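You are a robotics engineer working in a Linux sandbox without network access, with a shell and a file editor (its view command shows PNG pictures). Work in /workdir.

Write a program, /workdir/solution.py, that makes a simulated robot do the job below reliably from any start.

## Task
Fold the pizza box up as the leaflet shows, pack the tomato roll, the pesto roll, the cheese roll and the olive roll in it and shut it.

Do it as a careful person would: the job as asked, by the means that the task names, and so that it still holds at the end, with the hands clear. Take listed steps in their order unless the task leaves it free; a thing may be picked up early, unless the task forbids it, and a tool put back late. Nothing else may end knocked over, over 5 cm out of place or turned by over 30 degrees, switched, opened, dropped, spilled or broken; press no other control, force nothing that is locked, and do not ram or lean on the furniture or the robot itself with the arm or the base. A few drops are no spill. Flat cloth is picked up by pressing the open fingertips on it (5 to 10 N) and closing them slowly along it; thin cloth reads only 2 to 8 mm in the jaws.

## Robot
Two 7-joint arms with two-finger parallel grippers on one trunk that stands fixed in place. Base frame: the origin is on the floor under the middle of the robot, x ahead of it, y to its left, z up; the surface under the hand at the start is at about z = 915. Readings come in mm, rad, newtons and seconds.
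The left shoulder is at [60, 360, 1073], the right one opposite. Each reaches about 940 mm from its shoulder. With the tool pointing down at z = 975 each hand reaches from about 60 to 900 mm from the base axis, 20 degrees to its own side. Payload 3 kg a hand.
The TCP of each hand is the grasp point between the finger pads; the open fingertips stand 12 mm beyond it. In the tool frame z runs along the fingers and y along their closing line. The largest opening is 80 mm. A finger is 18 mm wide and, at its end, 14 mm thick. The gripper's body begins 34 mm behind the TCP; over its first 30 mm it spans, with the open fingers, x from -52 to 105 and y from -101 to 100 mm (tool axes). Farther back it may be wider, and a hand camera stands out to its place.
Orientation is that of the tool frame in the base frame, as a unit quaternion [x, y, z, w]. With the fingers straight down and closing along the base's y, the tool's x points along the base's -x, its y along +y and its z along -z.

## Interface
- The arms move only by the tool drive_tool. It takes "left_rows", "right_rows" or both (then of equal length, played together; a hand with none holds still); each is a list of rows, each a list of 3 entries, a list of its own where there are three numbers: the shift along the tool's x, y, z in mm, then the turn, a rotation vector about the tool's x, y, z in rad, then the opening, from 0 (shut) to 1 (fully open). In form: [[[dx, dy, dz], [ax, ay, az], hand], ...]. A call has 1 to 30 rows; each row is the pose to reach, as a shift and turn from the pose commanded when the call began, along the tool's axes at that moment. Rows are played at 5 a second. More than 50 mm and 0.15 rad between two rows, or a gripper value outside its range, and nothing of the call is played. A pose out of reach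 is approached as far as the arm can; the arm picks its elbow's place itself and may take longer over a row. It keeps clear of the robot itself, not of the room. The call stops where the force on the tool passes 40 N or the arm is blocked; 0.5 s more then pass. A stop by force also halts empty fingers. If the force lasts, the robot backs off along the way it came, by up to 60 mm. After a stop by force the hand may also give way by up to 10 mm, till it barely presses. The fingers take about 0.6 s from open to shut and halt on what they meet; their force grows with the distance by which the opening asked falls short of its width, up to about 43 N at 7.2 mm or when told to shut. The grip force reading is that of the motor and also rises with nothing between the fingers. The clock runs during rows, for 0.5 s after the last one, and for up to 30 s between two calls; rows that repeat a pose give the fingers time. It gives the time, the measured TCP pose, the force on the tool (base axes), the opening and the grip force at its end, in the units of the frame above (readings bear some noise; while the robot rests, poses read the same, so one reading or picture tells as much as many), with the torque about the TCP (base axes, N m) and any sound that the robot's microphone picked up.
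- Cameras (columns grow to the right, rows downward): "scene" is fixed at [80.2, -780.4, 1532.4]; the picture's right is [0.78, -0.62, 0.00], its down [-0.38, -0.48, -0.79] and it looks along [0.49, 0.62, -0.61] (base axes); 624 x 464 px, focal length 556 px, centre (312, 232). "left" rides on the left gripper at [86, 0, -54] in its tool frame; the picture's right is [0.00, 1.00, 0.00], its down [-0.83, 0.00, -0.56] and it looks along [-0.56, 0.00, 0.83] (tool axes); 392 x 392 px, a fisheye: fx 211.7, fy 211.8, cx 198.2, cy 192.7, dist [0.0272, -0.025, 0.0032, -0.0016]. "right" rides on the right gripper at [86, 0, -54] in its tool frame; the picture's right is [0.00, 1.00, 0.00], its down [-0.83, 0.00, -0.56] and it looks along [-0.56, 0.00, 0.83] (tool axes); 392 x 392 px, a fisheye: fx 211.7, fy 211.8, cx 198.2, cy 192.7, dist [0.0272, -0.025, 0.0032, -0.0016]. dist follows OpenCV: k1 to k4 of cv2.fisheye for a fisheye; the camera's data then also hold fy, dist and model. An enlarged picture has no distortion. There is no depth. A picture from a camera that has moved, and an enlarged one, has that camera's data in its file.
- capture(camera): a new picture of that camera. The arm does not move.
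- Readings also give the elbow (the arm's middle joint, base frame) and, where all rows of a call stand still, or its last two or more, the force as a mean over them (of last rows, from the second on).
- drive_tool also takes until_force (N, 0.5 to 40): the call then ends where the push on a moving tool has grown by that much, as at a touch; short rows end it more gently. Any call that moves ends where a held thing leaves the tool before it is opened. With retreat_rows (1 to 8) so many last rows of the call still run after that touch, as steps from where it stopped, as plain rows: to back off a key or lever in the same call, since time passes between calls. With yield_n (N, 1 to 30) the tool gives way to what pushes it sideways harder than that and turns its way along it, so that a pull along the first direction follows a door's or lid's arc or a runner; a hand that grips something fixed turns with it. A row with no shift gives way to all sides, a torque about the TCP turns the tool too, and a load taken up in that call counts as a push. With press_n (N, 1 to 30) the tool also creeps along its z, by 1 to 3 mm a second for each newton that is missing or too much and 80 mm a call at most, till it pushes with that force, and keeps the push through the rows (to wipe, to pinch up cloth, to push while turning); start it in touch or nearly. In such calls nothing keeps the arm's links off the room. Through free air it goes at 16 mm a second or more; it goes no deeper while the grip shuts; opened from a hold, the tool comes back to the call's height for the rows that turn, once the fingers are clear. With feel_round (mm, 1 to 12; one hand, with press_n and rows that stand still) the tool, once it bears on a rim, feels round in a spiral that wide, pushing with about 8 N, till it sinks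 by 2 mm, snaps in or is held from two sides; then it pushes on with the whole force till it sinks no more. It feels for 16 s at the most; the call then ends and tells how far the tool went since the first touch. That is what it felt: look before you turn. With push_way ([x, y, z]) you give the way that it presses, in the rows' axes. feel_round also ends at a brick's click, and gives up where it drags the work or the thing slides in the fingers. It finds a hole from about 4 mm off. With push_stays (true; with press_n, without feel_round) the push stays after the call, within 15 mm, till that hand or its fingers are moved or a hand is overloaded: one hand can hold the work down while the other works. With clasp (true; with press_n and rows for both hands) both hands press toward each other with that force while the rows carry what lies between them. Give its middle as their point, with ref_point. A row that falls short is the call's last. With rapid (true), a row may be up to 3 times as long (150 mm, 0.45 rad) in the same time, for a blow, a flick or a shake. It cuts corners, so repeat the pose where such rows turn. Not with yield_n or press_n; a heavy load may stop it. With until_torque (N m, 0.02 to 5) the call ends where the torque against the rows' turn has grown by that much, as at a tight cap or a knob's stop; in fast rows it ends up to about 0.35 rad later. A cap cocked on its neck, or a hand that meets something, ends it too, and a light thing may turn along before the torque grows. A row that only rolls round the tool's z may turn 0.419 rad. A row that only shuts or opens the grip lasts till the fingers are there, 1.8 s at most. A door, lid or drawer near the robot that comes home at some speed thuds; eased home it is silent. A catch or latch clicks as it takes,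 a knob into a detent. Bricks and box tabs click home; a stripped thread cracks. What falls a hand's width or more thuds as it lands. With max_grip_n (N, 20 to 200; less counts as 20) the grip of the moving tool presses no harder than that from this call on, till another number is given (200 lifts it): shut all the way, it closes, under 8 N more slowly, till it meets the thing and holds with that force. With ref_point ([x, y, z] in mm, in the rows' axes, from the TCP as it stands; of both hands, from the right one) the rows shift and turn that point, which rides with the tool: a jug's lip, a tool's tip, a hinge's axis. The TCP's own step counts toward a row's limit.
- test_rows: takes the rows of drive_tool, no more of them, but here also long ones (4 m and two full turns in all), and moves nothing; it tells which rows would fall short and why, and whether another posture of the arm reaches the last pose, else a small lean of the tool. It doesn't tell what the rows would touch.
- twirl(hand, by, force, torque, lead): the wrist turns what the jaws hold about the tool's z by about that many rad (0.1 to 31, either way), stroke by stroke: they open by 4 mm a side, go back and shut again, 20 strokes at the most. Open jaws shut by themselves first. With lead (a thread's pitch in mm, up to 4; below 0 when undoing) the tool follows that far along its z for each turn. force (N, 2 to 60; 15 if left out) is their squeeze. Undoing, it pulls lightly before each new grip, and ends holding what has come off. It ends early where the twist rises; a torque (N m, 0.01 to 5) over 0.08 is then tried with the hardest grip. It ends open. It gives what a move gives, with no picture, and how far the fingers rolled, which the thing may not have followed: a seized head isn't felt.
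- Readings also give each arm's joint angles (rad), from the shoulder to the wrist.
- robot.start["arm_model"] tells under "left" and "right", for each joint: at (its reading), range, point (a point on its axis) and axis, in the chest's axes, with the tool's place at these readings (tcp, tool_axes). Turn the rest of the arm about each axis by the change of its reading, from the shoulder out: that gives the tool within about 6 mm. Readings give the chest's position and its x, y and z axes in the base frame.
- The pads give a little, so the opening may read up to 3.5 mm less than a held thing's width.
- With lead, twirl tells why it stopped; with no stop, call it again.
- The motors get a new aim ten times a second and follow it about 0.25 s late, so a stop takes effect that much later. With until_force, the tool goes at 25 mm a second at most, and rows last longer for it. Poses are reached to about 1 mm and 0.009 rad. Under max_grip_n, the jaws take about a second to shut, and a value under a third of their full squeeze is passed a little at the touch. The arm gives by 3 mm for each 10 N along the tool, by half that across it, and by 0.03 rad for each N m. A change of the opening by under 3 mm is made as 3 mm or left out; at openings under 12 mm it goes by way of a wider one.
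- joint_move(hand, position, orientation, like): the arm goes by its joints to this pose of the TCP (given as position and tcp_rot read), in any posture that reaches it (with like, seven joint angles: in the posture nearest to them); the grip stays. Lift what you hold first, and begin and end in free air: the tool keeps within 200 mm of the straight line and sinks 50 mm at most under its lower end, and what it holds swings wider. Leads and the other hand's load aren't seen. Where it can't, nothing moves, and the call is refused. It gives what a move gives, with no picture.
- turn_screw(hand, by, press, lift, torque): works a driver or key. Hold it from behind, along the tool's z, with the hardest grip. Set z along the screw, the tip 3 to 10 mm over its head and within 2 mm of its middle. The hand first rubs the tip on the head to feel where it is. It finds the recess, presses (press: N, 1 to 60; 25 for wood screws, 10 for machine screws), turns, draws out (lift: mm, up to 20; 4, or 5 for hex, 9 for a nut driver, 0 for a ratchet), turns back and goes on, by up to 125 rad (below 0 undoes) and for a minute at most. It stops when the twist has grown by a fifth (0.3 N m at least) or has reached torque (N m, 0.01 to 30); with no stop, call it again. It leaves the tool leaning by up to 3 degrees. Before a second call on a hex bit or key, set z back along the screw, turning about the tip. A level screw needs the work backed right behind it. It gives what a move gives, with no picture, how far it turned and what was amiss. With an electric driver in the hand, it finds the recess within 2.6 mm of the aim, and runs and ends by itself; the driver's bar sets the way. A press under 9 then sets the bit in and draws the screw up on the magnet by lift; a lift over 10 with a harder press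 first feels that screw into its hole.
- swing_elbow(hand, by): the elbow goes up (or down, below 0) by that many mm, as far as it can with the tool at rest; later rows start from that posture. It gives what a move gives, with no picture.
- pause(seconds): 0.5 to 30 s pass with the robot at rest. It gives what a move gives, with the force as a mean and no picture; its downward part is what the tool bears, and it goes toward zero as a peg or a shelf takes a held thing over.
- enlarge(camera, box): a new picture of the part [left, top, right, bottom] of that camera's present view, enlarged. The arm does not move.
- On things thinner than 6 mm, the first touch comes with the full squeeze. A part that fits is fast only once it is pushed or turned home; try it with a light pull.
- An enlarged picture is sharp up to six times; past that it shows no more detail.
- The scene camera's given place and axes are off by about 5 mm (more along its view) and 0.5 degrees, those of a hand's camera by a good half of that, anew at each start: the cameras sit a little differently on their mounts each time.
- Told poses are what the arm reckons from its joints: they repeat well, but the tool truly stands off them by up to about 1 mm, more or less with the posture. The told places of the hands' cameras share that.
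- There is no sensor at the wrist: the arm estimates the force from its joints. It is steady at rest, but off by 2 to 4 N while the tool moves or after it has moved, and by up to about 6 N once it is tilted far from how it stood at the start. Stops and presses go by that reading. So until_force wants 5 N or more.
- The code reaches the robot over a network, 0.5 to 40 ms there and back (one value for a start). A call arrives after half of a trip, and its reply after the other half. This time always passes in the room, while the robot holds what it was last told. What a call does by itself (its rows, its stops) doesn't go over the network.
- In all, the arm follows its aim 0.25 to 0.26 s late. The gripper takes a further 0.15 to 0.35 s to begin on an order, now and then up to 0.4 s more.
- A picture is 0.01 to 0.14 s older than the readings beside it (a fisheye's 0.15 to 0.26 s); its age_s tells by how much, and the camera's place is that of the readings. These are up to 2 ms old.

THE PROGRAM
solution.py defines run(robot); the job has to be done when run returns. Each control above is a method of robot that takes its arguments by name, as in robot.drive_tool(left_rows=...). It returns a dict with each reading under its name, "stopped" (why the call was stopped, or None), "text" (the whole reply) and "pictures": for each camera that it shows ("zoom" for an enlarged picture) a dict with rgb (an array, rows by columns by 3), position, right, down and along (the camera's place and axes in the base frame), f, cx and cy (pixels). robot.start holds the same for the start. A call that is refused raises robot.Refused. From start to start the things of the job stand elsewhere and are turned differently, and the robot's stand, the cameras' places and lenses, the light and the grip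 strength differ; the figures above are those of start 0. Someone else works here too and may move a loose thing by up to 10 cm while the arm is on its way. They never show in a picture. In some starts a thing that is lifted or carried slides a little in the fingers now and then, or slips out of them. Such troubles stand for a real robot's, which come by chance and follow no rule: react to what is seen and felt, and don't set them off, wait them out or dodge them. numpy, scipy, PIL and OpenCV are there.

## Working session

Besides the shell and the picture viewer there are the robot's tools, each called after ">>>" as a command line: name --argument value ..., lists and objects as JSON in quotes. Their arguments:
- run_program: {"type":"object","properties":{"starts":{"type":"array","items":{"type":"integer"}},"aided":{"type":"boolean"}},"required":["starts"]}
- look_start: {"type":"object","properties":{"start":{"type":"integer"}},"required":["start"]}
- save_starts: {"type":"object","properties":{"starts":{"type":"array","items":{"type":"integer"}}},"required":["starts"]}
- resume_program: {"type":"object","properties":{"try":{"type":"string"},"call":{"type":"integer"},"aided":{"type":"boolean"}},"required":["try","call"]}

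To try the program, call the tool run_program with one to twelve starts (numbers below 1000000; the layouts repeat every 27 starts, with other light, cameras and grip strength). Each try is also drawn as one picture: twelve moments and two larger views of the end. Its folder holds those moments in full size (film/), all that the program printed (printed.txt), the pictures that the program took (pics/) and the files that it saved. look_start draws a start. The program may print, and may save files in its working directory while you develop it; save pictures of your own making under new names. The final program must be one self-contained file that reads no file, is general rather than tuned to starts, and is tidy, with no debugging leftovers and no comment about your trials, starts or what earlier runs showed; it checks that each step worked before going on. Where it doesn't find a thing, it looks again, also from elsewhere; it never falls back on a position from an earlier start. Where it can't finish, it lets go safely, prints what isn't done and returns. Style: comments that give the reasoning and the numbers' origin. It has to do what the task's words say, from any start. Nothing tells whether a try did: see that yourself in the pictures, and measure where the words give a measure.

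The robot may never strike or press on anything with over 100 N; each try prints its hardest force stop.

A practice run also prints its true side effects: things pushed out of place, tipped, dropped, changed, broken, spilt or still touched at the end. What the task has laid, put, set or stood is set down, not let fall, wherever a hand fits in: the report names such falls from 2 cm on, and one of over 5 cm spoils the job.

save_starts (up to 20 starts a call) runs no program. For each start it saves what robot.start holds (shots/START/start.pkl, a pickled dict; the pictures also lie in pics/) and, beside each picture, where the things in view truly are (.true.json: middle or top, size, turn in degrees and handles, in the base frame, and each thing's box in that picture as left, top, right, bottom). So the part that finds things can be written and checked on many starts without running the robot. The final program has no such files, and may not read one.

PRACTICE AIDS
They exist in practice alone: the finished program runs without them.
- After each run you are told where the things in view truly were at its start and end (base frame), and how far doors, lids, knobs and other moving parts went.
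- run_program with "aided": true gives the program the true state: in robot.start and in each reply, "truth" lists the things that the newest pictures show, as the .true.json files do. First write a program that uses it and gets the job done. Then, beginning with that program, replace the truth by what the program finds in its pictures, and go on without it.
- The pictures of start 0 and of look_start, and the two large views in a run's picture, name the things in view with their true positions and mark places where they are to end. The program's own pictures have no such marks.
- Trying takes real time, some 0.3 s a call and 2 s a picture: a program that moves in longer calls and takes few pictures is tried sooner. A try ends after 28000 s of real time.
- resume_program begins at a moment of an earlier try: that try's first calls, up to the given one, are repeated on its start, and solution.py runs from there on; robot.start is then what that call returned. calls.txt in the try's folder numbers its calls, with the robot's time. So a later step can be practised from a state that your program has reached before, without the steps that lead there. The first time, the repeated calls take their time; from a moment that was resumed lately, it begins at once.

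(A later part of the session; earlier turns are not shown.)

```bash
cd /workdir; cat src/f_job.py
```

```text
# ------------------------------------------------------------------------------- the job

NEAR_SIDE, FAR_SIDE = ("side", NEAR), ("side", FAR)
OTHER = {"left": "right", "right": "left"}
TRIES = 4    # of each step
# Wall cabinets hang from 530 mm up, with handles 245 mm behind the counter's edge.  The wrist ends
# 300 mm above the fingertips, so these stay under HEADROOM unless they are within FORECOURT.
HEADROOM, FORECOURT = 215, 165
# Viewpoints: the hand, its camera's u and v, its height and its heading.  Each shows the panel
# in work against the counter and keeps clear of the hand that holds the box.
OVER_BLANK = ("right", 70, 120, 270, 0)
OVER_FAR_SIDE = ("right", 0, 110, 225, 30)
OVER_NEAR_SIDE = ("right", 80, 170, 225, 0)
OVER_FRONT = ("left", 50, -170, 230, -30)
OVER_BACK = ("right", 60, 200, 250, 30)
OVER_LID = ("right", 70, 240, 260, 20)
OVER_FLAP = ("right", 70, 295, 260, 25)
OVER_RAISED_LID = ("right", 120, 180, 340, 0)
OVER_INSIDE = ("right", 60, 20, 260, 0)


class Job:
    def __init__(self, robot):
        self.robot, self.arms = robot, Arms(robot)
        self.troubles = (Trouble, robot.Refused)
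        self.cameras = {hand: Camera.of(robot.start["pictures"][hand]) for hand in SHOULDERS}
        # The box's frame.  Till it is seen, this only centres the search.
        self.box = Frame(*self.arms.aim["right"].tip[:2], 180).moved(-80, 0)
        self.angles = {}       # its creases, as far as they are known
        self.unsure = {}       # those that the next look has to measure
        self.counter = None    # a frame on the counter's edge
        self.room = {}         # v in that frame where the free counter ends, at FRONT and BACK
        self.holder = None     # the hand that holds the box
        self.level = None      # while it tips the box, its pose from before
        self.packed = []       # the spots of the rolls that lie well in the box
        self.astray = []       # and of those that lie elsewhere in it

    def move(self, **orders):
        return self.arms.move(self.box, **orders)

    def at(self, hand):
        return self.arms.pose(hand, self.box)

    # -- looking

    def depth(self, u, v):
        """How far a spot lies behind the counter's edge."""
        return -self.counter.from_room(self.box.to_room([u, v, 0]))[0]

    def within_room(self, hand, pose):
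        """That pose, or the nearest one that the arm reaches and the cabinets allow."""
        if pose.tip[2] > HEADROOM and self.counter:
            pose = pose.shifted(max(0, self.depth(*pose.tip[:2]) - FORECOURT))
        elif pose.tip[2] > HEADROOM:
            pose = pose.shifted(z=HEADROOM - pose.tip[2])
        while stretch(hand, self.box, pose) > STRETCH[1] - 5:
            pose = pose.shifted(*10 * unit(self.box.from_room(SHOULDERS[hand]) - pose.tip)[:2])
        return pose

    def overlook(self, hand, u, v, height=270, heading=0):
        """A pose with the camera over (u, v), from where it sees 18 degrees back and 48 ahead."""
        tip = np.array([u, v, height]) - down(heading) @ CAMERA
        return self.within_room(hand, Pose(tip, down(heading), OPEN))

    def rest(self, hand):
        """Out of the other hand's way.  From any heading that the hand has had, the short way
        round to this one stays within the wrist's range."""
        v, heading = (400, 30) if hand == "right" else (-500, -30)
        out = [70, v] - self.box.from_room(SHOULDERS[hand])[:2]
        spot = [70, v] - unit(out) * max(0, np.linalg.norm(out) - UPRIGHT)
        pose = self.within_room(hand, Pose(np.r_[spot, 264], down(heading), OPEN))
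        self.move(**{hand: [pose]}, may_stop=SHORT)
        if self.arms.is_wound(hand):
            with suppress(self.robot.Refused):
                self.arms.unwind(hand)

    def look(self, hand, pose):
        """A picture from there, once the arm has settled: pictures are a quarter second old."""
        self.move(**{hand: [pose]}, hold=2, may_stop=SHORT)
        self.arms.settle(hand)
        return View(self.robot.capture(camera=hand)["pictures"][hand], self.cameras[hand])

    def expect(self, name, angle, otherwise=None):
        """A crease is about to be worked; the next look tells what has come of it."""
        self.unsure[name] = otherwise or self.angles.get(name, 0)
        self.angles[name] = angle

    def fit(self, view, anywhere=False):
        """Take the box's place and its unsure creases from a view, if it shows them well."""
        ears = [name for name in self.unsure if name[0] == "ear"]
        others = {name: angle for name, angle in self.unsure.items() if name not in ears}
        fit = match_box(view, self.box, self.angles, others)
        if anywhere or fit.share < 0.75:    # it may have been moved
            reach, yaws = (320, span(-176, 180, 4)) if anywhere else (120, span(-32, 32, 4))
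            guess = search_box(view, self.box, self.angles, reach, yaws)
            fit = max(fit, match_box(view, guess, self.angles, others), key=lambda f: f.share)
        # A holding hand and the box's own shade hide up to half of the contour.
        if fit.share < 0.45 or fit.doubt > (2.5 if view.mount.any() else 8):
            return False
        self.box, self.angles, self.unsure = fit.frame, fit.angles, {}
        for name in ears + [name for name in others if name[0] == "wing" and fit.angles[name] > 50]:
            self.angles[name] = gauge_flutes(view, self.box, self.angles, name)
        return True

    def locate(self, hand, u, v, height, heading):
        """Find the box from that viewpoint, or else from higher up or farther out."""
        for du, dz, anywhere in (0, 0, False), (-30, 40, False), (60, 60, True):
            view = self.look(hand, self.overlook(hand, u + du, v, height + dz, heading))
            if self.fit(view, anywhere):
                return view
        raise Trouble("the box doesn't show in the shape and place that it should have")

    def stands(self, name, least, viewpoint):
        """Whether a look shows that crease at this angle or more."""
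        self.locate(*viewpoint)
        return self.angles.get(name, 0) >= least

    def calibrate(self, hand, viewpoints):
        """The camera sits some 3 mm off its told place, which is more than the folds allow.
        Views of the flat blank with the hand turned between them tell the two apart."""
        views = [self.locate(hand, *viewpoint) for viewpoint in viewpoints]
        fit = fit_box(views, self.box, {}, calibrate=True)
        if fit.share < 0.8 or fit.doubt > 1.5 or np.any(np.abs(fit.mount) > 5 * MOUNT_ERROR):
            raise Trouble(f"the {hand} camera's views of the blank don't agree")
        self.cameras[hand].mount[:], self.box = fit.mount, fit.frame
        return views

    def survey(self):
        """Find the blank and the counter's edge."""
        def views():
            for hand in "right", "left":
                yield View(self.robot.start["pictures"][hand], self.cameras[hand])
            for u, v in (120, 0), (120, 200), (0, 100), (120, -150):
                yield self.look("right", self.overlook("right", u, v, 280))

        self.move(right=[self.within_room("right", self.at("right"))])
        if not any(self.fit(view, anywhere=True) for view in views()):
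            raise Trouble("no flat pizza box is to be seen")
        if abs(wrap(self.box.yaw - 180)) > 60:
            raise Trouble("the blank doesn't lie with its lid to the right")
        self.calibrate("right", [(70, 30, 280, -10), (0, 170, 280, 80), (90, 130, 280, 0)])
        for u in 130, 220, 310, 60:
            self.counter = find_counter(self.look("right", self.overlook("right", u, 60)), self.box)
            if self.counter:
                return
        raise Trouble("the counter's edge isn't to be seen")

    def measure_room(self):
        """How far the counter is free beyond the blank's two ends."""
        views = {BACK: self.look("right", self.overlook("right", 30, 350)),
                 FRONT: self.calibrate("left", [(70, -90, 250, 15), (20, -170, 250, -70)])[0]}
        for way, end in (BACK, 365), (FRONT, -207):
            start = self.counter.from_room(self.box.to_room([0, end, 0]))[1]
            self.room[way] = free_run(views[way], self.counter, start, way)

    # -- bringing the blank to the counter's edge

    def drag_blank(self, u, v):
        """Press on the base and draw it along by (u, v) in the counter's axes.  The fingers
        creep by a third, so a stroke is 100 mm at most, and up to 25 mm are added to it."""
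        way = self.box.axes.T @ self.counter.axes @ [u, v, 0] * min(1, 100 / np.hypot(u, v))
        goal = self.box.moved(*way[:2])
        way *= 1 + min(0.4, 25 / np.linalg.norm(way))
        press = Pose(np.array([0, 20, 4]) - 0.2 * way, down(), OPEN)
        self.move(right=[press.shifted(z=50), press.shifted(z=7)], step=30)
        self.move(right=[press], step=3)
        self.move(right=[press], hold=4, press_n=10, push_stays=True)
        self.move(right=[press.shifted(*way)], step=10, press_n=10)
        self.move(right=[press.shifted(*way).shifted(z=50)])
        self.box = goal

    def square_blank(self, skew):
        """A pressed blank won't turn, so two fingertips push back the end that is nearer the
        robot.  It then turns about a point on the other side of its centre of weight, at
        158 mm (its radius of gyration) squared over the push's arm."""
        edge, v, gap = (WING + FLAP, 240, 56) if skew < 0 else (134, -78, 66)
        pivot = np.array([0, BALANCE - 158 ** 2 / (v - BALANCE), 0])
        push = Pose([edge + HALF, v, MID], down(), gap)
        self.move(right=[push.shifted(10, z=60), push.shifted(10, z=10)], step=30)
        self.move(right=[push.shifted(10)], step=3)
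        self.move(right=[push.turned(Z, -a, pivot) for a in span(0, skew, 2)], step=5,
                  until_force=12, may_stop=TOUCHED)    # a fingertip may catch on the counter
        end = self.at("right")
        self.move(right=[end.shifted(5, z=3), end.shifted(5, z=60)], step=30)
        self.box = self.box.moved(0, pivot[1], -skew).moved(0, -pivot[1])

    def overhang(self):
        """How far the near crease stands out over the drop, where the left hand is to grip."""
        return -self.depth(SIDE, -65)

    def bring_to_edge(self):
        """A flat card can't be pinched off the counter, so its near side has to overhang: with
        the crease 10 mm out.  A skew blank stays farther in till it is turned."""
        along = self.counter.from_room(self.box.to_room([0, BALANCE, 0]))[1]
        for _ in range(12):
            view = self.locate(*OVER_BLANK)
            if self.counter.from_room(view.place()[0])[0] < 5:    # else the counter's front shows
                self.counter = find_counter(view, self.box) or self.counter
            skew = wrap(self.box.yaw - self.counter.yaw)
            square = abs(skew) < 3.5
            u, v, _ = self.counter.from_room(self.box.to_room([0, BALANCE, 0]))
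            u, v = 10 - (self.overhang() if square else u + SIDE + 1.2 * abs(skew)), along - v
            if np.hypot(u, v / 2) > (6 if square else 45):
                self.drag_blank(u, v)
            elif not square:
                self.square_blank(skew)
            else:
                return
        raise Trouble("the blank hasn't come to the counter's edge")

    # -- holding the box and moving it about

    def grasp(self, hand, pose, layers):
        """Shut the fingers and check that so many layers of card are between them.  Jaws that
        stick on the way are opened a little and shut once more."""
        for _ in range(2):
            self.move(**{hand: [pose.opened(0)]}, hold=3, may_stop=GAVE_WAY)
            width = self.arms.width(hand)
            if -2 < width - 2 * MID * layers < 2.5:
                return
            self.move(**{hand: [pose.opened(max(12, width + 10))]}, hold=1)
        raise Trouble(f"the {hand} hand has shut to {width} mm on {layers} layers of card")

    def let_go(self):
        """A side that is held upright springs out by 20 degrees and would take the box along
        unless the hand opens wide."""
        hand, self.holder, self.level = self.holder, None, None
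        if hand:
            springs = self.angles.get(NEAR_SIDE, 0) > 40 and self.angles.get("front", 0) < 75
            grip = self.at(hand).opened(56 if springs else 34)
            self.move(**{hand: [grip]}, hold=3)
            self.move(**{hand: [grip.shifted(*-60 * grip.axes[:, 2])]})
            if springs:
                self.expect(NEAR_SIDE, 56)

    def take_overhang(self, press):
        """The left hand takes the overhanging near side by its faces.  The right one presses
        the blank down at `press`, so that the closing fingers can't shove it, and stays there."""
        self.rest("left")
        self.bring_to_edge()
        # The farther right the box lies, the more the hand has to slant to keep off the other arm.
        slant = np.clip((-20 - self.box.y) / 14, 6, 24)

        def grip(back=0):
            pose = side_grip("left", self.angles.get(NEAR_SIDE, 0), -65, slant, 28)
            return pose.shifted(*-back * pose.axes[:, 2])

        for pose in Pose([180, -200, 200], side_grip("left", 45, 0, slant, 0).axes, 28), grip(56):
            self.move(left=[pose])
            self.arms.raise_elbow("left")
        self.locate(*OVER_BLANK)
        if abs(self.overhang() - 10) > 9:
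            raise Trouble("the blank has been moved")
        self.move(right=[Pose([-40, 110, 150], down(90), 0), press.shifted(z=50),
                         press.shifted(z=9)])
        self.move(right=[press], step=4)
        self.move(right=[press], hold=3, press_n=20, push_stays=True)
        self.move(left=[grip(56), grip()], step=15)
        self.grasp("left", grip(), 1)
        self.holder = "left"

    def stop_pressing(self):
        self.move(right=[self.at("right").shifted(z=55), Pose([-40, 110, 170], down(90), OPEN)])

    def hold_overhang(self):
        if not self.holder:
            self.take_overhang(Pose([-40, 200, 6], down(180), 0))
            self.stop_pressing()

    def hold_near_side(self, hand, v, slant):
        """The shutting fingers stand the folded side up at 80 degrees."""
        if self.holder == hand and abs(self.at(hand).tip[1] - v) < 20:
            return
        changing = self.holder == hand
        self.let_go()
        if not changing:
            self.locate(*(OVER_FRONT if hand == "right" else OVER_NEAR_SIDE))
        grip = side_grip(hand, 80, v, slant, 66)
        low = grip.shifted(z=-5)
        self.move(**{hand: [grip.shifted(*-60 * grip.axes[:, 2])]})
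        self.move(**{hand: [low]}, step=20)
        self.move(**{hand: [low.opened(gap) for gap in span(56, 14, 6)]}, may_stop=GAVE_WAY)
        self.grasp(hand, low, 1)
        self.move(**{hand: [grip.opened(0).shifted(z=3)]})    # the rising side has lifted the pads
        self.holder, self.angles[NEAR_SIDE] = hand, 80
        self.unsure.pop(NEAR_SIDE, None)
< truncated lines 287-575 >
...          view = self.look(hand, self.overlook(hand, *eye, 260, heading))
            for roll in find_rolls(view, self.box, around, 200):
                if not is_packed(roll.spot) and all(
                        np.linalg.norm(roll.spot - other.spot) > ROLL for other in rolls):
                    rolls.append(roll)
            if len(rolls) >= len(wanted):
                break
        if not rolls:
            raise Trouble("no loose roll is to be seen")
        _, order = linear_sum_assignment([[np.linalg.norm(roll.hue - hue) for roll in rolls]
                                          for hue in wanted])
        return [rolls[i].spot for i in order]

    def roll_grip(self, spot, others):
        """The fingers close along the counter where they have room to.  Far in on the counter,
        the hand leans forward, clear of whatever stands at the back."""
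        heading = max(span(-97.5, 60, 7.5),
                      key=lambda h: min(6, finger_room(spot, h, others)) - abs(h) / 45)
        return heading, np.clip((self.depth(*spot) - 160) / 4, 0, 14)

    def pack_roll(self):
        """Pack the next roll, on the place that leaves the rest within reach too."""
        def effort(hand, spot, place):
            poses = [over_roll(spot, *self.roll_grip(spot, [])), over_place(place)]
            return (hand == "right") + strain(hand, self.box, poses)

        spots = self.astray or self.loose_rolls()
        free = [p for p in PLACES if not any(np.all(p * spot > 0) for spot in self.packed)]
        _, places = linear_sum_assignment([[min(effort(hand, spot, place) for hand in SHOULDERS)
                                            for place in free] for spot in spots])
        spot, place = spots[0], free[places[0]]
        hand = min(SHOULDERS, key=lambda h: effort(h, spot, place))
        self.rest(OTHER[hand])
        source = self.pick_roll(hand, spot, spots[1:] + self.packed)
        try:
            self.carry_roll(hand, source, over_place(place))
        except Trouble:
            if self.arms.holds(hand):
                self.carry_roll(hand, self.at(hand), source)
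            raise

    def pick_roll(self, hand, spot, others):
        """Two more looks on the way down, as someone may move it or its neighbours meanwhile."""
        heading, lean = self.roll_grip(spot, others)
        self.move(**{hand: [over_roll(spot, heading, lean).shifted(z=170)]})
        for height in 90, 30:
            view = self.look(hand, over_roll(spot, heading, lean).shifted(z=height))
            spots = sorted((roll.spot for roll in find_rolls(view, self.box, spot, 90)),
                           key=lambda found: np.linalg.norm(found - spot))
            if not spots or np.linalg.norm(spots[0] - spot) > 15:
                raise Trouble("the roll is no longer where it was")
            spot = spots[0]
            if finger_room(spot, heading, spots[1:]) < 1.5:
                raise Trouble("the fingers have no room beside the roll")
        grip = over_roll(spot, heading, lean)
        self.move(**{hand: [grip.shifted(z=25)]})
        self.move(**{hand: [grip]}, step=5, until_force=8)
        # 2 mm under its width a roll gives 1 N, which holds it.  Jaws that meet resistance short
        # of their order squeeze far harder, which would dent it.  Asked to close by 2.2 mm they
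        # close by 3, so from just outside the roll they are past the order when they meet it.
        self.move(**{hand: [grip.opened(2 * ROLL + 1)]})
        for _ in range(2):
            grip = grip.opened(self.arms.width(hand) - 2.2)
            self.move(**{hand: [grip]}, hold=2, may_stop=GAVE_WAY)
            if self.arms.holds(hand):
                return grip
        raise Trouble("the fingers don't close on the roll")

    def carry_roll(self, hand, source, target):
        """No higher than the other rolls and the walls call for, in case it slips."""
        def carried(part):
            spot = (source.tip + part * (target.tip - source.tip))[:2]
            height = np.interp(np.abs(spot).max(), [135, 165], [68, 42])
            return Pose(np.r_[spot, height], source.axes, held.gap)

        held = target.opened(source.gap)
        way = [carried(part) for part in span(0, 1, 0.1)]
        self.move(**{hand: way[:1]}, step=15)
        if not self.arms.holds(hand):
            raise Trouble("the fingers have come up empty")
        self.move(**{hand: [*way, way[-1]._replace(axes=target.axes), held.shifted(z=22)]}, step=30)
        self.move(**{hand: [held]}, step=5, until_force=8, may_stop=TOUCHED)
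        if self.at(hand).tip[2] > held.tip[2] + 12:
            raise Trouble("something lies where the roll is to go")
        free = self.at(hand).opened(2 * ROLL + 7)
        self.move(**{hand: [free]}, hold=3)
        self.move(**{hand: [free.shifted(z=90)]})

    # -- shutting

    def bend_lid(self):
        """Raise the lid, and bend its own crease by 52 degrees with the fingertips low on it, where
        they can't tip the box.  It then stands upright and leaves a hand room behind it."""
        def low(wall_angle, slope):
            return edges_on(on_lid(wall_angle, slope, 70), -40)

        self.move(right=[behind_lid(a) for a in span(21, 79.5, 6.5)], step=25)
        self.move(right=[edges_on((131, 176), -40), low(80, 100), low(90, 90)], step=15)
        self.move(right=[low(90, slope) for slope in span(83, 38, 7.5)], step=10, hold=12)
        self.move(right=[low(90, slope) for slope in span(45, 90, 15)]
                  + [low(70, 110), low(70, 110).shifted(v=110)], step=20)

    def lower_lid(self):
        """One finger brings the lid down to 17 degrees; the other ends behind the back wall."""
        def pushing(wall_angle, slope, distance):
            return in_file(on_lid(wall_angle, slope, distance), behind=FINGER)

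        def sinking(slope):
            rise = np.tan(np.radians(slope))
            return in_file(np.array([30.5, 51 + 61 * rise + max(0, 13 * rise - 7.5)]))

        way = [pushing(a, 155 - a, 64) for a in span(45, 90, 7.5)]
        self.move(right=[way[0].shifted(v=70), way[0]])
        self.move(right=way, step=15)
        self.move(right=[pushing(90, slope, 70) for slope in span(59, 41, 6)] + [sinking(35)],
                  step=8)
        self.move(right=[sinking(slope) for slope in (29, 23, 19)] + [lid_pinch(17)], step=5)

    def tuck_flap(self):
        """The left fingertips push the flap behind the front wall and follow it down till it has
        entered.  They aim 4 mm deeper than that takes, as both arms give.  A flap that lands on the
        wall instead holds the right hand up by 3 mm."""
        def on_flap(slope, angle, deeper):
            return edges_on(on_lid(90, slope, LID) - MID * frontward(slope + 90) + [deeper, 0]
                            + 15 * frontward(angle - 90) + MID * frontward(angle), 45)

        slopes = span(16, 10.6, 0.9)
        self.move(left=[edges_on((-118, 48), 60), edges_on((-118, 95), 50)], step=25)
        for deeper in 4, 7, 10:
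            self.move(left=[edges_on((-98, 100), 45)], right=[lid_pinch(17)], step=15, hold=1)
            self.move(left=[on_flap(17, a, deeper) for a in span(58, -5, 7)], step=3, hold=1)
            free = self.arms.lag("right")[2]
            self.move(left=[on_flap(slope, -5, deeper) for slope in slopes],
                      right=[lid_pinch(slope) for slope in slopes], hold=1)
            entered = self.arms.lag("right")[2] - free < 2
            self.move(left=[on_flap(10.6, -5, -20).shifted(z=2)], step=5)
            if entered:
                return
        raise Trouble("the flap doesn't get behind the front wall")

    def press_lid(self):
        """Down to the walls' height; then the right hand leaves upward, as it would have to if
        the lid came up behind it."""
        self.move(left=[edges_on(point, 55) for point in ((-105, 115), (-62, 115), (-62, 104))],
                  step=20)
        self.move(left=[edges_on((-62, 63), 55)], step=5, until_force=14, may_stop=TOUCHED, hold=10)
        off = lid_pinch(11).shifted(v=15, z=5)
        self.move(left=[edges_on((-62, 90), 55), edges_on((-150, 200), 55)],
                  right=[off, off.shifted(z=150), self.within_room("right", off.shifted(z=215))])

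    def shut(self):
        for name in {"back", "lid"} & self.angles.keys():
            self.expect(name, self.angles[name], otherwise=40)
        self.locate(*OVER_RAISED_LID)
        straight, start = self.angles.get("lid", 0) < 15, behind_lid(21).shifted(v=20)
        self.move(right=[start.shifted(z=150), start] if straight else [start.shifted(z=150)])
        self.move(left=[Pose([0, -130, 150], turn(X, 30) @ down(45), OPEN),
                        edges_on((-115, 100), 60), edges_on((-110, 46), 60)])
        self.move(left=[front_stop()], step=8)
        self.expect("lid", 92, otherwise=40)
        self.expect("back", 88, otherwise=40)
        if straight:
            self.bend_lid()
        self.lower_lid()
        self.tuck_flap()
        self.press_lid()

    def is_shut(self):
        """A lid whose flap hasn't entered springs open, or stands 13 degrees ajar on the flap."""
        self.locate("right", 130, 40, 320, 0)
        return self.angles["back"] + self.angles.get("lid", 0) >= 171

    def push_box_in(self):
        """For the left hand to reach into it, the box may have had to overhang the edge."""
        if self.depth(SIDE, 0) < 3:
            way = self.depth(SIDE + 15, 0)
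            push = Pose([SIDE + MID + HALF, 0, 20], down(), OPEN)
            self.move(right=[push.shifted(12, z=100), push.shifted(12)])
            self.move(right=[push.shifted(way)], step=8)
            self.move(right=[push.shifted(way + 12), push.shifted(way + 12, z=120)])
            self.box = self.box.moved(way, 0)

    # -- the order of work, and what to do when a step fails

    def steps(self):
        """Title, action and check of each step.  Each least angle lies between what the crease
        had before and what it should keep, with room for a picture's error of some degrees."""
        def crease(name, least, viewpoint):
            return partial(self.stands, name, least, viewpoint)

        def ear(s, t, viewpoint):
            return partial(self.fold_ear, s, t), crease(("ear", s, t), 45, viewpoint)

        def back_ear(s):
            return partial(self.pinch_back_ear, s), crease(("ear", s, BACK), 76, OVER_BACK)

        def on_the_lid(name, least, viewpoint):
            return partial(self.fold_on_lid, name), crease(name, least, viewpoint)

        return [
            ("find the blank", self.survey, None),
            ("draw the blank to the counter's edge", self.bring_to_edge, None),
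            ("measure the free counter", self.measure_room, None),
            ("start the far side", self.start_far_side, crease(FAR_SIDE, 3, OVER_FAR_SIDE)),
            ("fold up the far side", self.fold_far_side, crease(FAR_SIDE, 65, OVER_FAR_SIDE)),
            ("fold in the far front ear", *ear(FAR, FRONT, OVER_FAR_SIDE)),
            ("fold in the far back ear", *ear(FAR, BACK, OVER_FAR_SIDE)),
            ("fold up the near side", self.fold_near_side, crease(NEAR_SIDE, 45, OVER_NEAR_SIDE)),
            ("fold in the near back ear", *ear(NEAR, BACK, OVER_NEAR_SIDE)),
            ("fold in the near front ear", *ear(NEAR, FRONT, OVER_FRONT)),
            ("start the front wall", self.start_front_wall, crease("front", 14, OVER_FRONT)),
            ("roll the front wall over", self.roll_over, crease("front", 75, OVER_FRONT)),
            ("square the near back ear", *back_ear(NEAR)),
            ("square the far back ear", *back_ear(FAR)),
            ("raise the back wall", self.raise_back_wall, crease("back", 20, OVER_RAISED_LID)),
            ("fold in the far wing", *on_the_lid(("wing", FAR), 80, OVER_LID)),
            ("fold in the near wing", *on_the_lid(("wing", NEAR), 80, OVER_LID)),
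            ("fold in the flap", *on_the_lid("flap", 40, OVER_FLAP)),
            ("raise the lid", self.raise_lid, crease("back", 24, OVER_RAISED_LID)),
            ("set the box down", self.set_box_down, None),
            *[(f"pack the {filling} roll", self.pack_roll, lambda n=n: self.count_packed() > n)
              for n, filling in enumerate(FILLINGS)],
            ("shut the lid", self.shut, self.is_shut),
            ("push the box onto the counter", self.push_box_in,
             lambda: self.is_shut() and self.depth(SIDE, 0) > 0),
        ]

    def withdraw(self, hand):
        """Open, draw back along the fingers, rise and go aside, as far as each of these can go."""
        pose = self.at(hand).opened(min(OPEN, self.arms.width(hand) + 16))
        back = pose.shifted(*-50 * pose.axes[:, 2] * (pose.tip[2] < HEADROOM - 50))
        for way in [pose] * 4, [back], [back.shifted(z=max(0, HEADROOM - back.tip[2]))]:
            with suppress(*self.troubles):
                self.move(**{hand: way}, step=25)
        if self.counter:
            with suppress(*self.troubles):
                self.rest(hand)

    def back_off(self):
        """Clear the working hand, set the box level and let go of it."""
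        last = self.holder or "left"
        self.withdraw(OTHER[last])
        with suppress(*self.troubles):
            if self.holder and self.level:
                self.move(**{last: [self.level]}, step=20)
        with suppress(*self.troubles):
            self.let_go()
        self.withdraw(last)
        if NEAR_SIDE in self.angles and self.angles.get("front", 0) < 75:    # it springs back
            self.expect(NEAR_SIDE, min(58, self.angles[NEAR_SIDE]))

    def attempt(self, title, action, check):
        """Do a step till its check passes.  A step without one raises Trouble if it fails.  After
        trouble, the check also finds the box anew, and the step takes the hold that it needs."""
        for _ in range(TRIES):
            try:
                for hand in SHOULDERS:
                    if hand != self.holder and self.arms.is_wound(hand):
                        self.rest(hand)
                action()
                self.level = None
                if not check or check():
                    return
                print(f"{title}: the look shows it undone")
            except self.troubles as trouble:
                print(f"{title}: {trouble}")
                self.back_off()
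                if check and check():
                    return
                if not check and self.counter:
                    self.locate(*OVER_INSIDE)
        raise Trouble(f"it has failed {TRIES} times")


def run(robot):
    job = Job(robot)
    steps = job.steps()
    for done, step in enumerate(steps):
        try:
            job.attempt(*step)
        except job.troubles as trouble:
            job.back_off()
            print(f"Gave up, as {trouble}.  Not done:", "; ".join(s[0] for s in steps[done:]))
            return
    print("The box is folded, packed and shut.")
```

```bash
cd /workdir; sed -n 285,580p src/f_job.py
```

```text
        self.holder, self.angles[NEAR_SIDE] = hand, 80
        self.unsure.pop(NEAR_SIDE, None)

    def hold_front_wall(self):
        if self.holder != "left":
            self.let_go()
            self.move(left=[front_grip(32, 75)], hold=2)
            self.move(left=[front_grip(32)], step=20)
            self.grasp("left", front_grip(0), 3)
            self.holder = "left"

    def tipped(self, *angles):
        """The holding hand's poses with the box tipped onto its front, which lifts the lid."""
        self.level = self.level or self.at(self.holder)
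        return [self.level.turned(X, a, FRONT_CREASE - MID * (Y + Z)) for a in angles]

    def slide(self, front, back, viewpoint, left=(), right=(), depths=(60, 270)):
        """The holding hand slides the box to where it is square to the counter's edge, has `front`
        and `back` mm free either side of its middle and the hands reach these poses.  Of such
        places it takes the nearest one that has the near wall just on the counter."""
        def cost(place):
            u, v, _ = self.counter.from_room(place.to_room([0, 0, 0]))
            strains = strain("left", place, left) + strain("right", place, right)
            return abs(u + 90) + 0.7 * abs(v - here) + 20 * strains

        here = self.counter.from_room(self.box.to_room([0, 0, 0]))[1]
        first = self.room[FRONT] + front
        place = min((self.counter.moved(-depth, along) for depth in span(*depths, 10)
                     for along in span(first, max(first, self.room[BACK] - back), 8)), key=cost)
        if np.hypot(place.x - self.box.x, place.y - self.box.y) > 9:
            self.arms.move(place, **{self.holder: [self.at(self.holder)]}, step=20, swing=0.05)
            self.box = place
            self.locate(*viewpoint)

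    # -- the sides and their ears

    def start_far_side(self):
        """Lift the base to 50 degrees against the pressed far side.  Under its own weight that
        then keeps about 10: enough for a fingertip to take its edge along."""
        if self.holder:
            self.back_off()
        self.take_overhang(Pose([-100, 95, 6], turn(X, -18) @ down(180), 0))
        grip = self.level = self.at("left")
        self.expect(FAR_SIDE, 15)
        self.move(left=[lifted(grip, a, a) for a in span(5, 50, 5)], step=20, hold=10)
        self.move(left=[lifted(grip, a, max(a, 12)) for a in span(40, 0, 10)], step=30, hold=3)
        self.angles.update({NEAR_SIDE: 12, ("wing", FAR): 10})
        self.stop_pressing()
        self.arms.raise_elbow("left")

    def fold_far_side(self):
        """To 146 degrees, from which it springs back to nearly 80."""
        self.hold_overhang()
        self.slide(214, 365, OVER_FAR_SIDE, right=[far_ear_push(FRONT, 0, 84, 16)],
                   depths=(40, SIDE - 10))
        start, passing = far_side_push(15).shifted(-14), Pose([-60, 60, 160], down(100), 0)
        self.expect(FAR_SIDE, 78)
        self.move(right=[passing, start.shifted(z=80)])
        self.move(right=[start], step=20)
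        self.move(right=[far_side_push(a) for a in [*span(15, 60, 5), 68, 76, *span(85, 146, 9)]],
                  step=8, hold=20)
        self.move(right=[far_side_push(a) for a in (120, 100, 85, 70)]
                  + [Pose([-125, -15, 90], down(180), 0), passing.opened(OPEN)], step=25)

    def fold_ear(self, s, t):
        """To 127 degrees, from which it springs back to about 70."""
        if s == FAR:
            self.hold_overhang()
        elif t == BACK:
            self.hold_near_side("left", -65, 15)
        else:
            self.hold_near_side("right", 58, -25)
            self.locate(*OVER_FRONT)
        hand, side_angle = OTHER[self.holder], self.angles["side", s]
        push = far_ear_push if s == FAR else near_ear_push
        start, end = push(t, 0, side_angle, off=16), push(t, 55, side_angle)
        self.expect(("ear", s, t), 70)
        self.move(**{hand: [start.shifted(z=90), start]})
        self.move(**{hand: [push(t, a, side_angle) for a in span(0, 127.5, 7.5)]},
                  step=14, swing=0.14, hold=12)
        self.move(**{hand: [push(t, a, side_angle) for a in span(113, 55, 14.5)]
                     + [end.shifted(z=80)]}, step=30, swing=0.14)

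    def set_near_side(self, *angles, **orders):
        """The holding hand takes the near side through these angles."""
        grip, now = self.at(self.holder), self.angles[NEAR_SIDE]
        way = [grip.turned(-Y, a - now, NEAR_CREASE) for a in angles]
        self.move(**{self.holder: way}, **orders)
        self.angles[NEAR_SIDE] = angles[-1]

    def fold_near_side(self):
        """To 100 degrees.  It would spring back to 60, but a hand holds it at 80 from here on."""
        self.hold_overhang()
        aside = ("right", 30, 260, 230, 0)
        self.move(right=[self.overlook(*aside)])
        self.set_near_side(*span(self.angles[NEAR_SIDE], 66, 14), step=25)
        self.slide(214, 365, aside, left=[near_ear_push(FRONT, a, 80) for a in (0, 70, 127)],
                   right=[side_grip("right", 80, 58, -25, 0), side_grip("right", 80, -45, -5, 0),
                          near_ear_push(BACK, 0, 80, 16)])
        self.set_near_side(78, 89, 100, step=25, hold=8)
        self.set_near_side(90, 80)

    # -- the front wall

    def start_front_wall(self):
        """Stand the box on its front wall at 55 degrees; that then keeps about 24.  The pads
        bear only 0.35 N m, so for this the side is held near the front."""
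        self.hold_near_side("right", 58, -25)
        self.move(left=[self.overlook("left", 100, -480, 300, -60)])
        self.hold_near_side("right", -45, -5)
        self.level = self.at("right")
        way = [self.level.turned(X, a, FRONT_CREASE).shifted(z=min(1, a / 20))
               for a in span(0, 55, 5)]
        self.expect("front", 24)
        self.move(right=way, hold=10)
        self.move(right=way[::-1], step=30)
        self.hold_near_side("right", 58, -25)

    def raise_front_wall(self):
        """And bend the inner wall inward by 90 degrees."""
        way = [front_raise(a) for a in span(min(self.angles["front"], 60), 74, 6)]
        self.expect("front", 50)
        self.move(left=[way[0].shifted(v=-14, z=80), way[0].shifted(v=-14)])
        self.move(left=way, step=12)
        self.set_near_side(90)
        self.move(left=[front_raise(a) for a in (80, 86, 90)], step=12, hold=3)
        self.move(left=[front_bend(b) for b in span(10, 90, 10)], step=8, hold=1)

    def raise_front_wall_again(self):
        """If it has sprung back, its inner wall is bent already and can't steer it."""
        way = [front_hook(a) for a in span(min(self.angles["front"], 60), 90, 6)]
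        self.move(left=[way[0].shifted(v=-12, z=80), way[0].shifted(v=-12)])
        self.move(left=way[:-2], step=8)
        self.set_near_side(90)
        self.move(left=[*way[-2:], *(front_hook(90, lean) for lean in span(10, 40, 10))], step=8)
        self.move(left=[front_hook(90, 40, 44)], hold=3)
        self.move(left=[front_hook(90, lean, 44) for lean in span(35, 0, 5)])

    def roll_over(self):
        """Raise the front wall, bend the inner wall over the ears and pinch it down."""
        self.hold_near_side("right", 58, -25)
        self.slide(150, 365, OVER_FRONT, left=[front_grip(0, 80), front_grip(0, 4)],
                   right=[side_grip("right", 80, 58, -25, 0)])
        bent = self.angles.get("top", 0) + self.angles.get("inner", 0) > 50
        if bent:
            self.raise_front_wall_again()
        else:
            self.raise_front_wall()
        for name in "front", "top", "inner":    # what they keep if the tabs don't catch
            self.expect(name, 48)
        self.arms.clicks = 0
        way = [front_pinch(b) for b in span(118 if bent else 96, 154, 7.5)]
        way += [front_grip(gap, way[-1].tip[2]).shifted(v=gap / 2 - 5) for gap in (23, 19)]
        for pose in way:
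            self.move(left=[pose], hold=1, may_stop=GAVE_WAY)
        self.seat_tabs()
        self.unsure = {}
        self.angles.update({NEAR_SIDE: 89, FAR_SIDE: 89, "top": 90, "inner": 90,
                            ("ear", NEAR, FRONT): 90, ("ear", FAR, FRONT): 90})
        self.expect("front", 90, otherwise=90)

    def seat_tabs(self):
        """Pinched shut, the inner wall's tabs scrape over the base to their slots, which takes
        20 N.  For a weak grip the fingers go as low as the palm allows, lean on the inner wall
        and let go in between.  Pressed down, each tab enters with a click."""
        grip = front_grip(0, 8.5).shifted(v=-2)
        for _ in range(8):
            self.move(left=[grip], hold=8, may_stop=GAVE_WAY)
            width = self.arms.width("left")
            home = width < 10    # three layers of card are 9 mm
            if home:    # the outer pad slides in a light grip; the inner one takes its wall along
                self.move(left=[grip], hold=10, press_n=25, max_grip_n=20, may_stop=GAVE_WAY)
            self.move(left=[grip.opened(max(12, width + 3.5))], hold=2, max_grip_n=200)
            self.arms.settle("left")
            if home:    # the palm on the wall's top does the rest
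                self.move(left=[self.at("left")], hold=10, press_n=20)
                self.move(left=[self.at("left").shifted(z=12)], hold=1)
                self.arms.settle("left")
            if self.arms.clicks >= 2:
                self.move(left=[front_grip(32)] * 3 + [front_grip(32, 80)], hold=2)
                return self.arms.settle("left")
        raise Trouble("the front wall's tabs haven't clicked home")

    # -- the back wall and the lid

    def pinch_back_ear(self, s):
        """The back wall can't sweep in an ear that stands at 70 degrees: it would lift it by its
        corner.  Pinched against its side, to 152 degrees, the ear keeps a right angle."""
        astride = partial(ear_pinch, s)
        self.hold_front_wall()
        self.slide(118, 365, OVER_BACK, left=[front_grip(0)], depths=(60, 250),
                   right=[ear_pinch(side, 74, v, 46) for side in (NEAR, FAR) for v in (61, 122)])
        self.expect(("ear", s, BACK), 88)
        self.move(right=[astride(74, 122, 46, 80), astride(74, 122, 46)], step=30)
        self.move(right=[astride(74, 65, 46)], step=8)
        self.move(right=[astride(76, 63, 36)] * 3 + [astride(77.5, 61.5, 28)] * 3
                  + [astride(78, 61, 22)], hold=20)
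        self.move(right=[astride(74, 65, 46)], hold=2)
        self.move(right=[astride(74, 115, 46), astride(74, 115, 46, 80)], step=20)

    def slide_for_hook(self, name, viewpoint):
        """Over the far wing the hand's body reaches 110 mm farther in than the lid does."""
        self.hold_front_wall()
        self.slide(118, 480, viewpoint, left=[front_grip(0)], right=hook_reach(name, 45),
                   depths=(60, 170 if name == ("wing", FAR) else 250))

    def raise_back_wall(self):
        """With the box tipped, a pad gets under the flap's end and takes lid and back wall up to
        97 degrees.  They sink back to about 33 under the lid's weight."""
        self.slide_for_hook(("wing", FAR), OVER_BACK)
        start = hook(Y, LID_END + FLAP, (-83, 39), (7, 8))
        self.expect("back", 33)
        self.move(left=self.tipped(8), right=[start.shifted(z=120)], step=30)
        self.move(right=[start], step=25)
        self.move(right=[lid_end_hook(6)], step=8)
        self.move(left=self.tipped(7, 5, 3, 1, 0), right=[lid_end_hook(a) for a in span(9, 21, 3)])
        self.move(right=[lid_end_hook(a) for a in (26, 32, 38, *span(45, 97, 6.5))], hold=12)
        self.move(right=[lid_end_hook(a) for a in span(91, 45, 6.6)]
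                  + [lid_end_hook(45).shifted(z=70)])

    def fold_on_lid(self, name):
        """One finger presses the lid flat; the other takes the panel's edge up on its pad's ledge
        and, closing, bends it.  The wings have to keep a right angle to find their way in between
        the sides; the flap is steered in by a finger, so 56 degrees will do."""
        def stairs(poses):    # the jaws make no step under 3 mm, so they move every other row
            return [pose.opened(poses[i | 1].gap) for i, pose in enumerate(poses)]

        stroke, result = (2.8, 56) if name == "flap" else (6, 90)
        self.slide_for_hook(name, OVER_RAISED_LID)
        way = hook_approach(name, max(25, self.angles["back"] + 7))
        self.expect("back", 0)
        self.expect(name, result)
        self.move(left=self.tipped(10), right=way[:2])
        self.move(right=way[1:], step=25)
        self.move(right=[hook_on(name, (-65, 42), (25, 8))], step=6)
        self.move(left=self.tipped(0), hold=1)
        way = [hook_stroke(name, t) for t in np.linspace(0, stroke, 2 * int(2.5 * stroke) + 1)]
        self.move(right=[hook_on(name, (-67, 28), (25, 6)), hook_on(name, (-67.5, 16), (25, 5)),
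                         hook_on(name, (-67.5, 8), (25, 4)), way[0]], step=5)
        press = dict(press_n=20, push_stays=True)
        self.move(right=way[:1], hold=5, **press)
        self.move(right=stairs(way[1:]), **press)
        self.move(right=way[-1:], hold=14, **press)
        self.move(right=stairs(way[-2:-14:-1]), **press)
        # Opened while they still press, the fingers would jam on the lid.
        off = way[-13].shifted(z=16)
        self.move(right=[off], step=8, hold=1)
        off = off.shifted(*4 * (PANELS[name][1] + Z)).opened(min(OPEN, off.gap + 24))
        self.move(right=[off.turned(X, a, BACK_CREASE)._replace(axes=turn(X, a / 2) @ off.axes)
                         for a in (0, 10, 20)], step=30)

    def raise_lid(self):
        """Pressing the lid flat has undone the back wall's fold; this makes it good."""
        self.slide_for_hook("flap", OVER_LID)
        start, end = behind_lid(21).shifted(v=35, z=-5), behind_lid(45)
        self.expect("back", 34)
        self.move(left=self.tipped(15), right=[start.shifted(z=90), start], step=30)
        self.move(right=[behind_lid(21)], step=10)
        self.move(left=self.tipped(0), hold=1)
        self.move(right=[behind_lid(a) for a in span(27, 98.5, 6.5)], hold=12)
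        self.move(right=[behind_lid(a) for a in span(91, 45, 6.6)]
                  + [end.shifted(v=30), end.shifted(v=60, z=100)])

    def set_box_down(self):
        """Where the left hand reaches into it, if it can, and both have room to shut it."""
        self.hold_front_wall()
        self.slide(145, 480, OVER_RAISED_LID, left=[front_stop(), *map(over_place, PLACES)],
                   right=[behind_lid(21), behind_lid(80), lid_pinch(11)], depths=(60, 160))
        self.let_go()
        self.count_packed()

    # -- the rolls

    def count_packed(self):
        self.rest("left")
        view = self.locate(*OVER_INSIDE)
        rolls = find_rolls(view, self.box, (0, 0), 70)
        self.packed = [roll.spot for roll in rolls if is_packed(roll.spot)]
        self.astray = [roll.spot for roll in rolls if not is_packed(roll.spot)]
        return len(self.packed)

    def loose_rolls(self):
        """The rolls that are still to pack, in the task's order.  They lie where the free counter
        ends; one that was moved or has fallen is looked for all the way to the box."""
        wanted, rolls = [*FILLINGS.values()][len(self.packed):], []
        u, v, _ = self.box.from_room(self.counter.to_room([-120, self.room[FRONT] - 100, 0]))
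        for hand, around, heading in (("left", (u, v), 0), ("left", (u, v / 2), -20),
                                      ("left", (u, v - 120), -50), ("right", (0, -40), 0)):
            self.rest(OTHER[hand])
            eye = around + 70 * ray(heading)
            view = self.look(hand, self.overlook(hand, *eye, 260, heading))
            for roll in find_rolls(view, self.box, around, 200):
                if not is_packed(roll.spot) and all(
                        np.linalg.norm(roll.spot - other.spot) > ROLL for other in rolls):
                    rolls.append(roll)
            if len(rolls) >= len(wanted):
```

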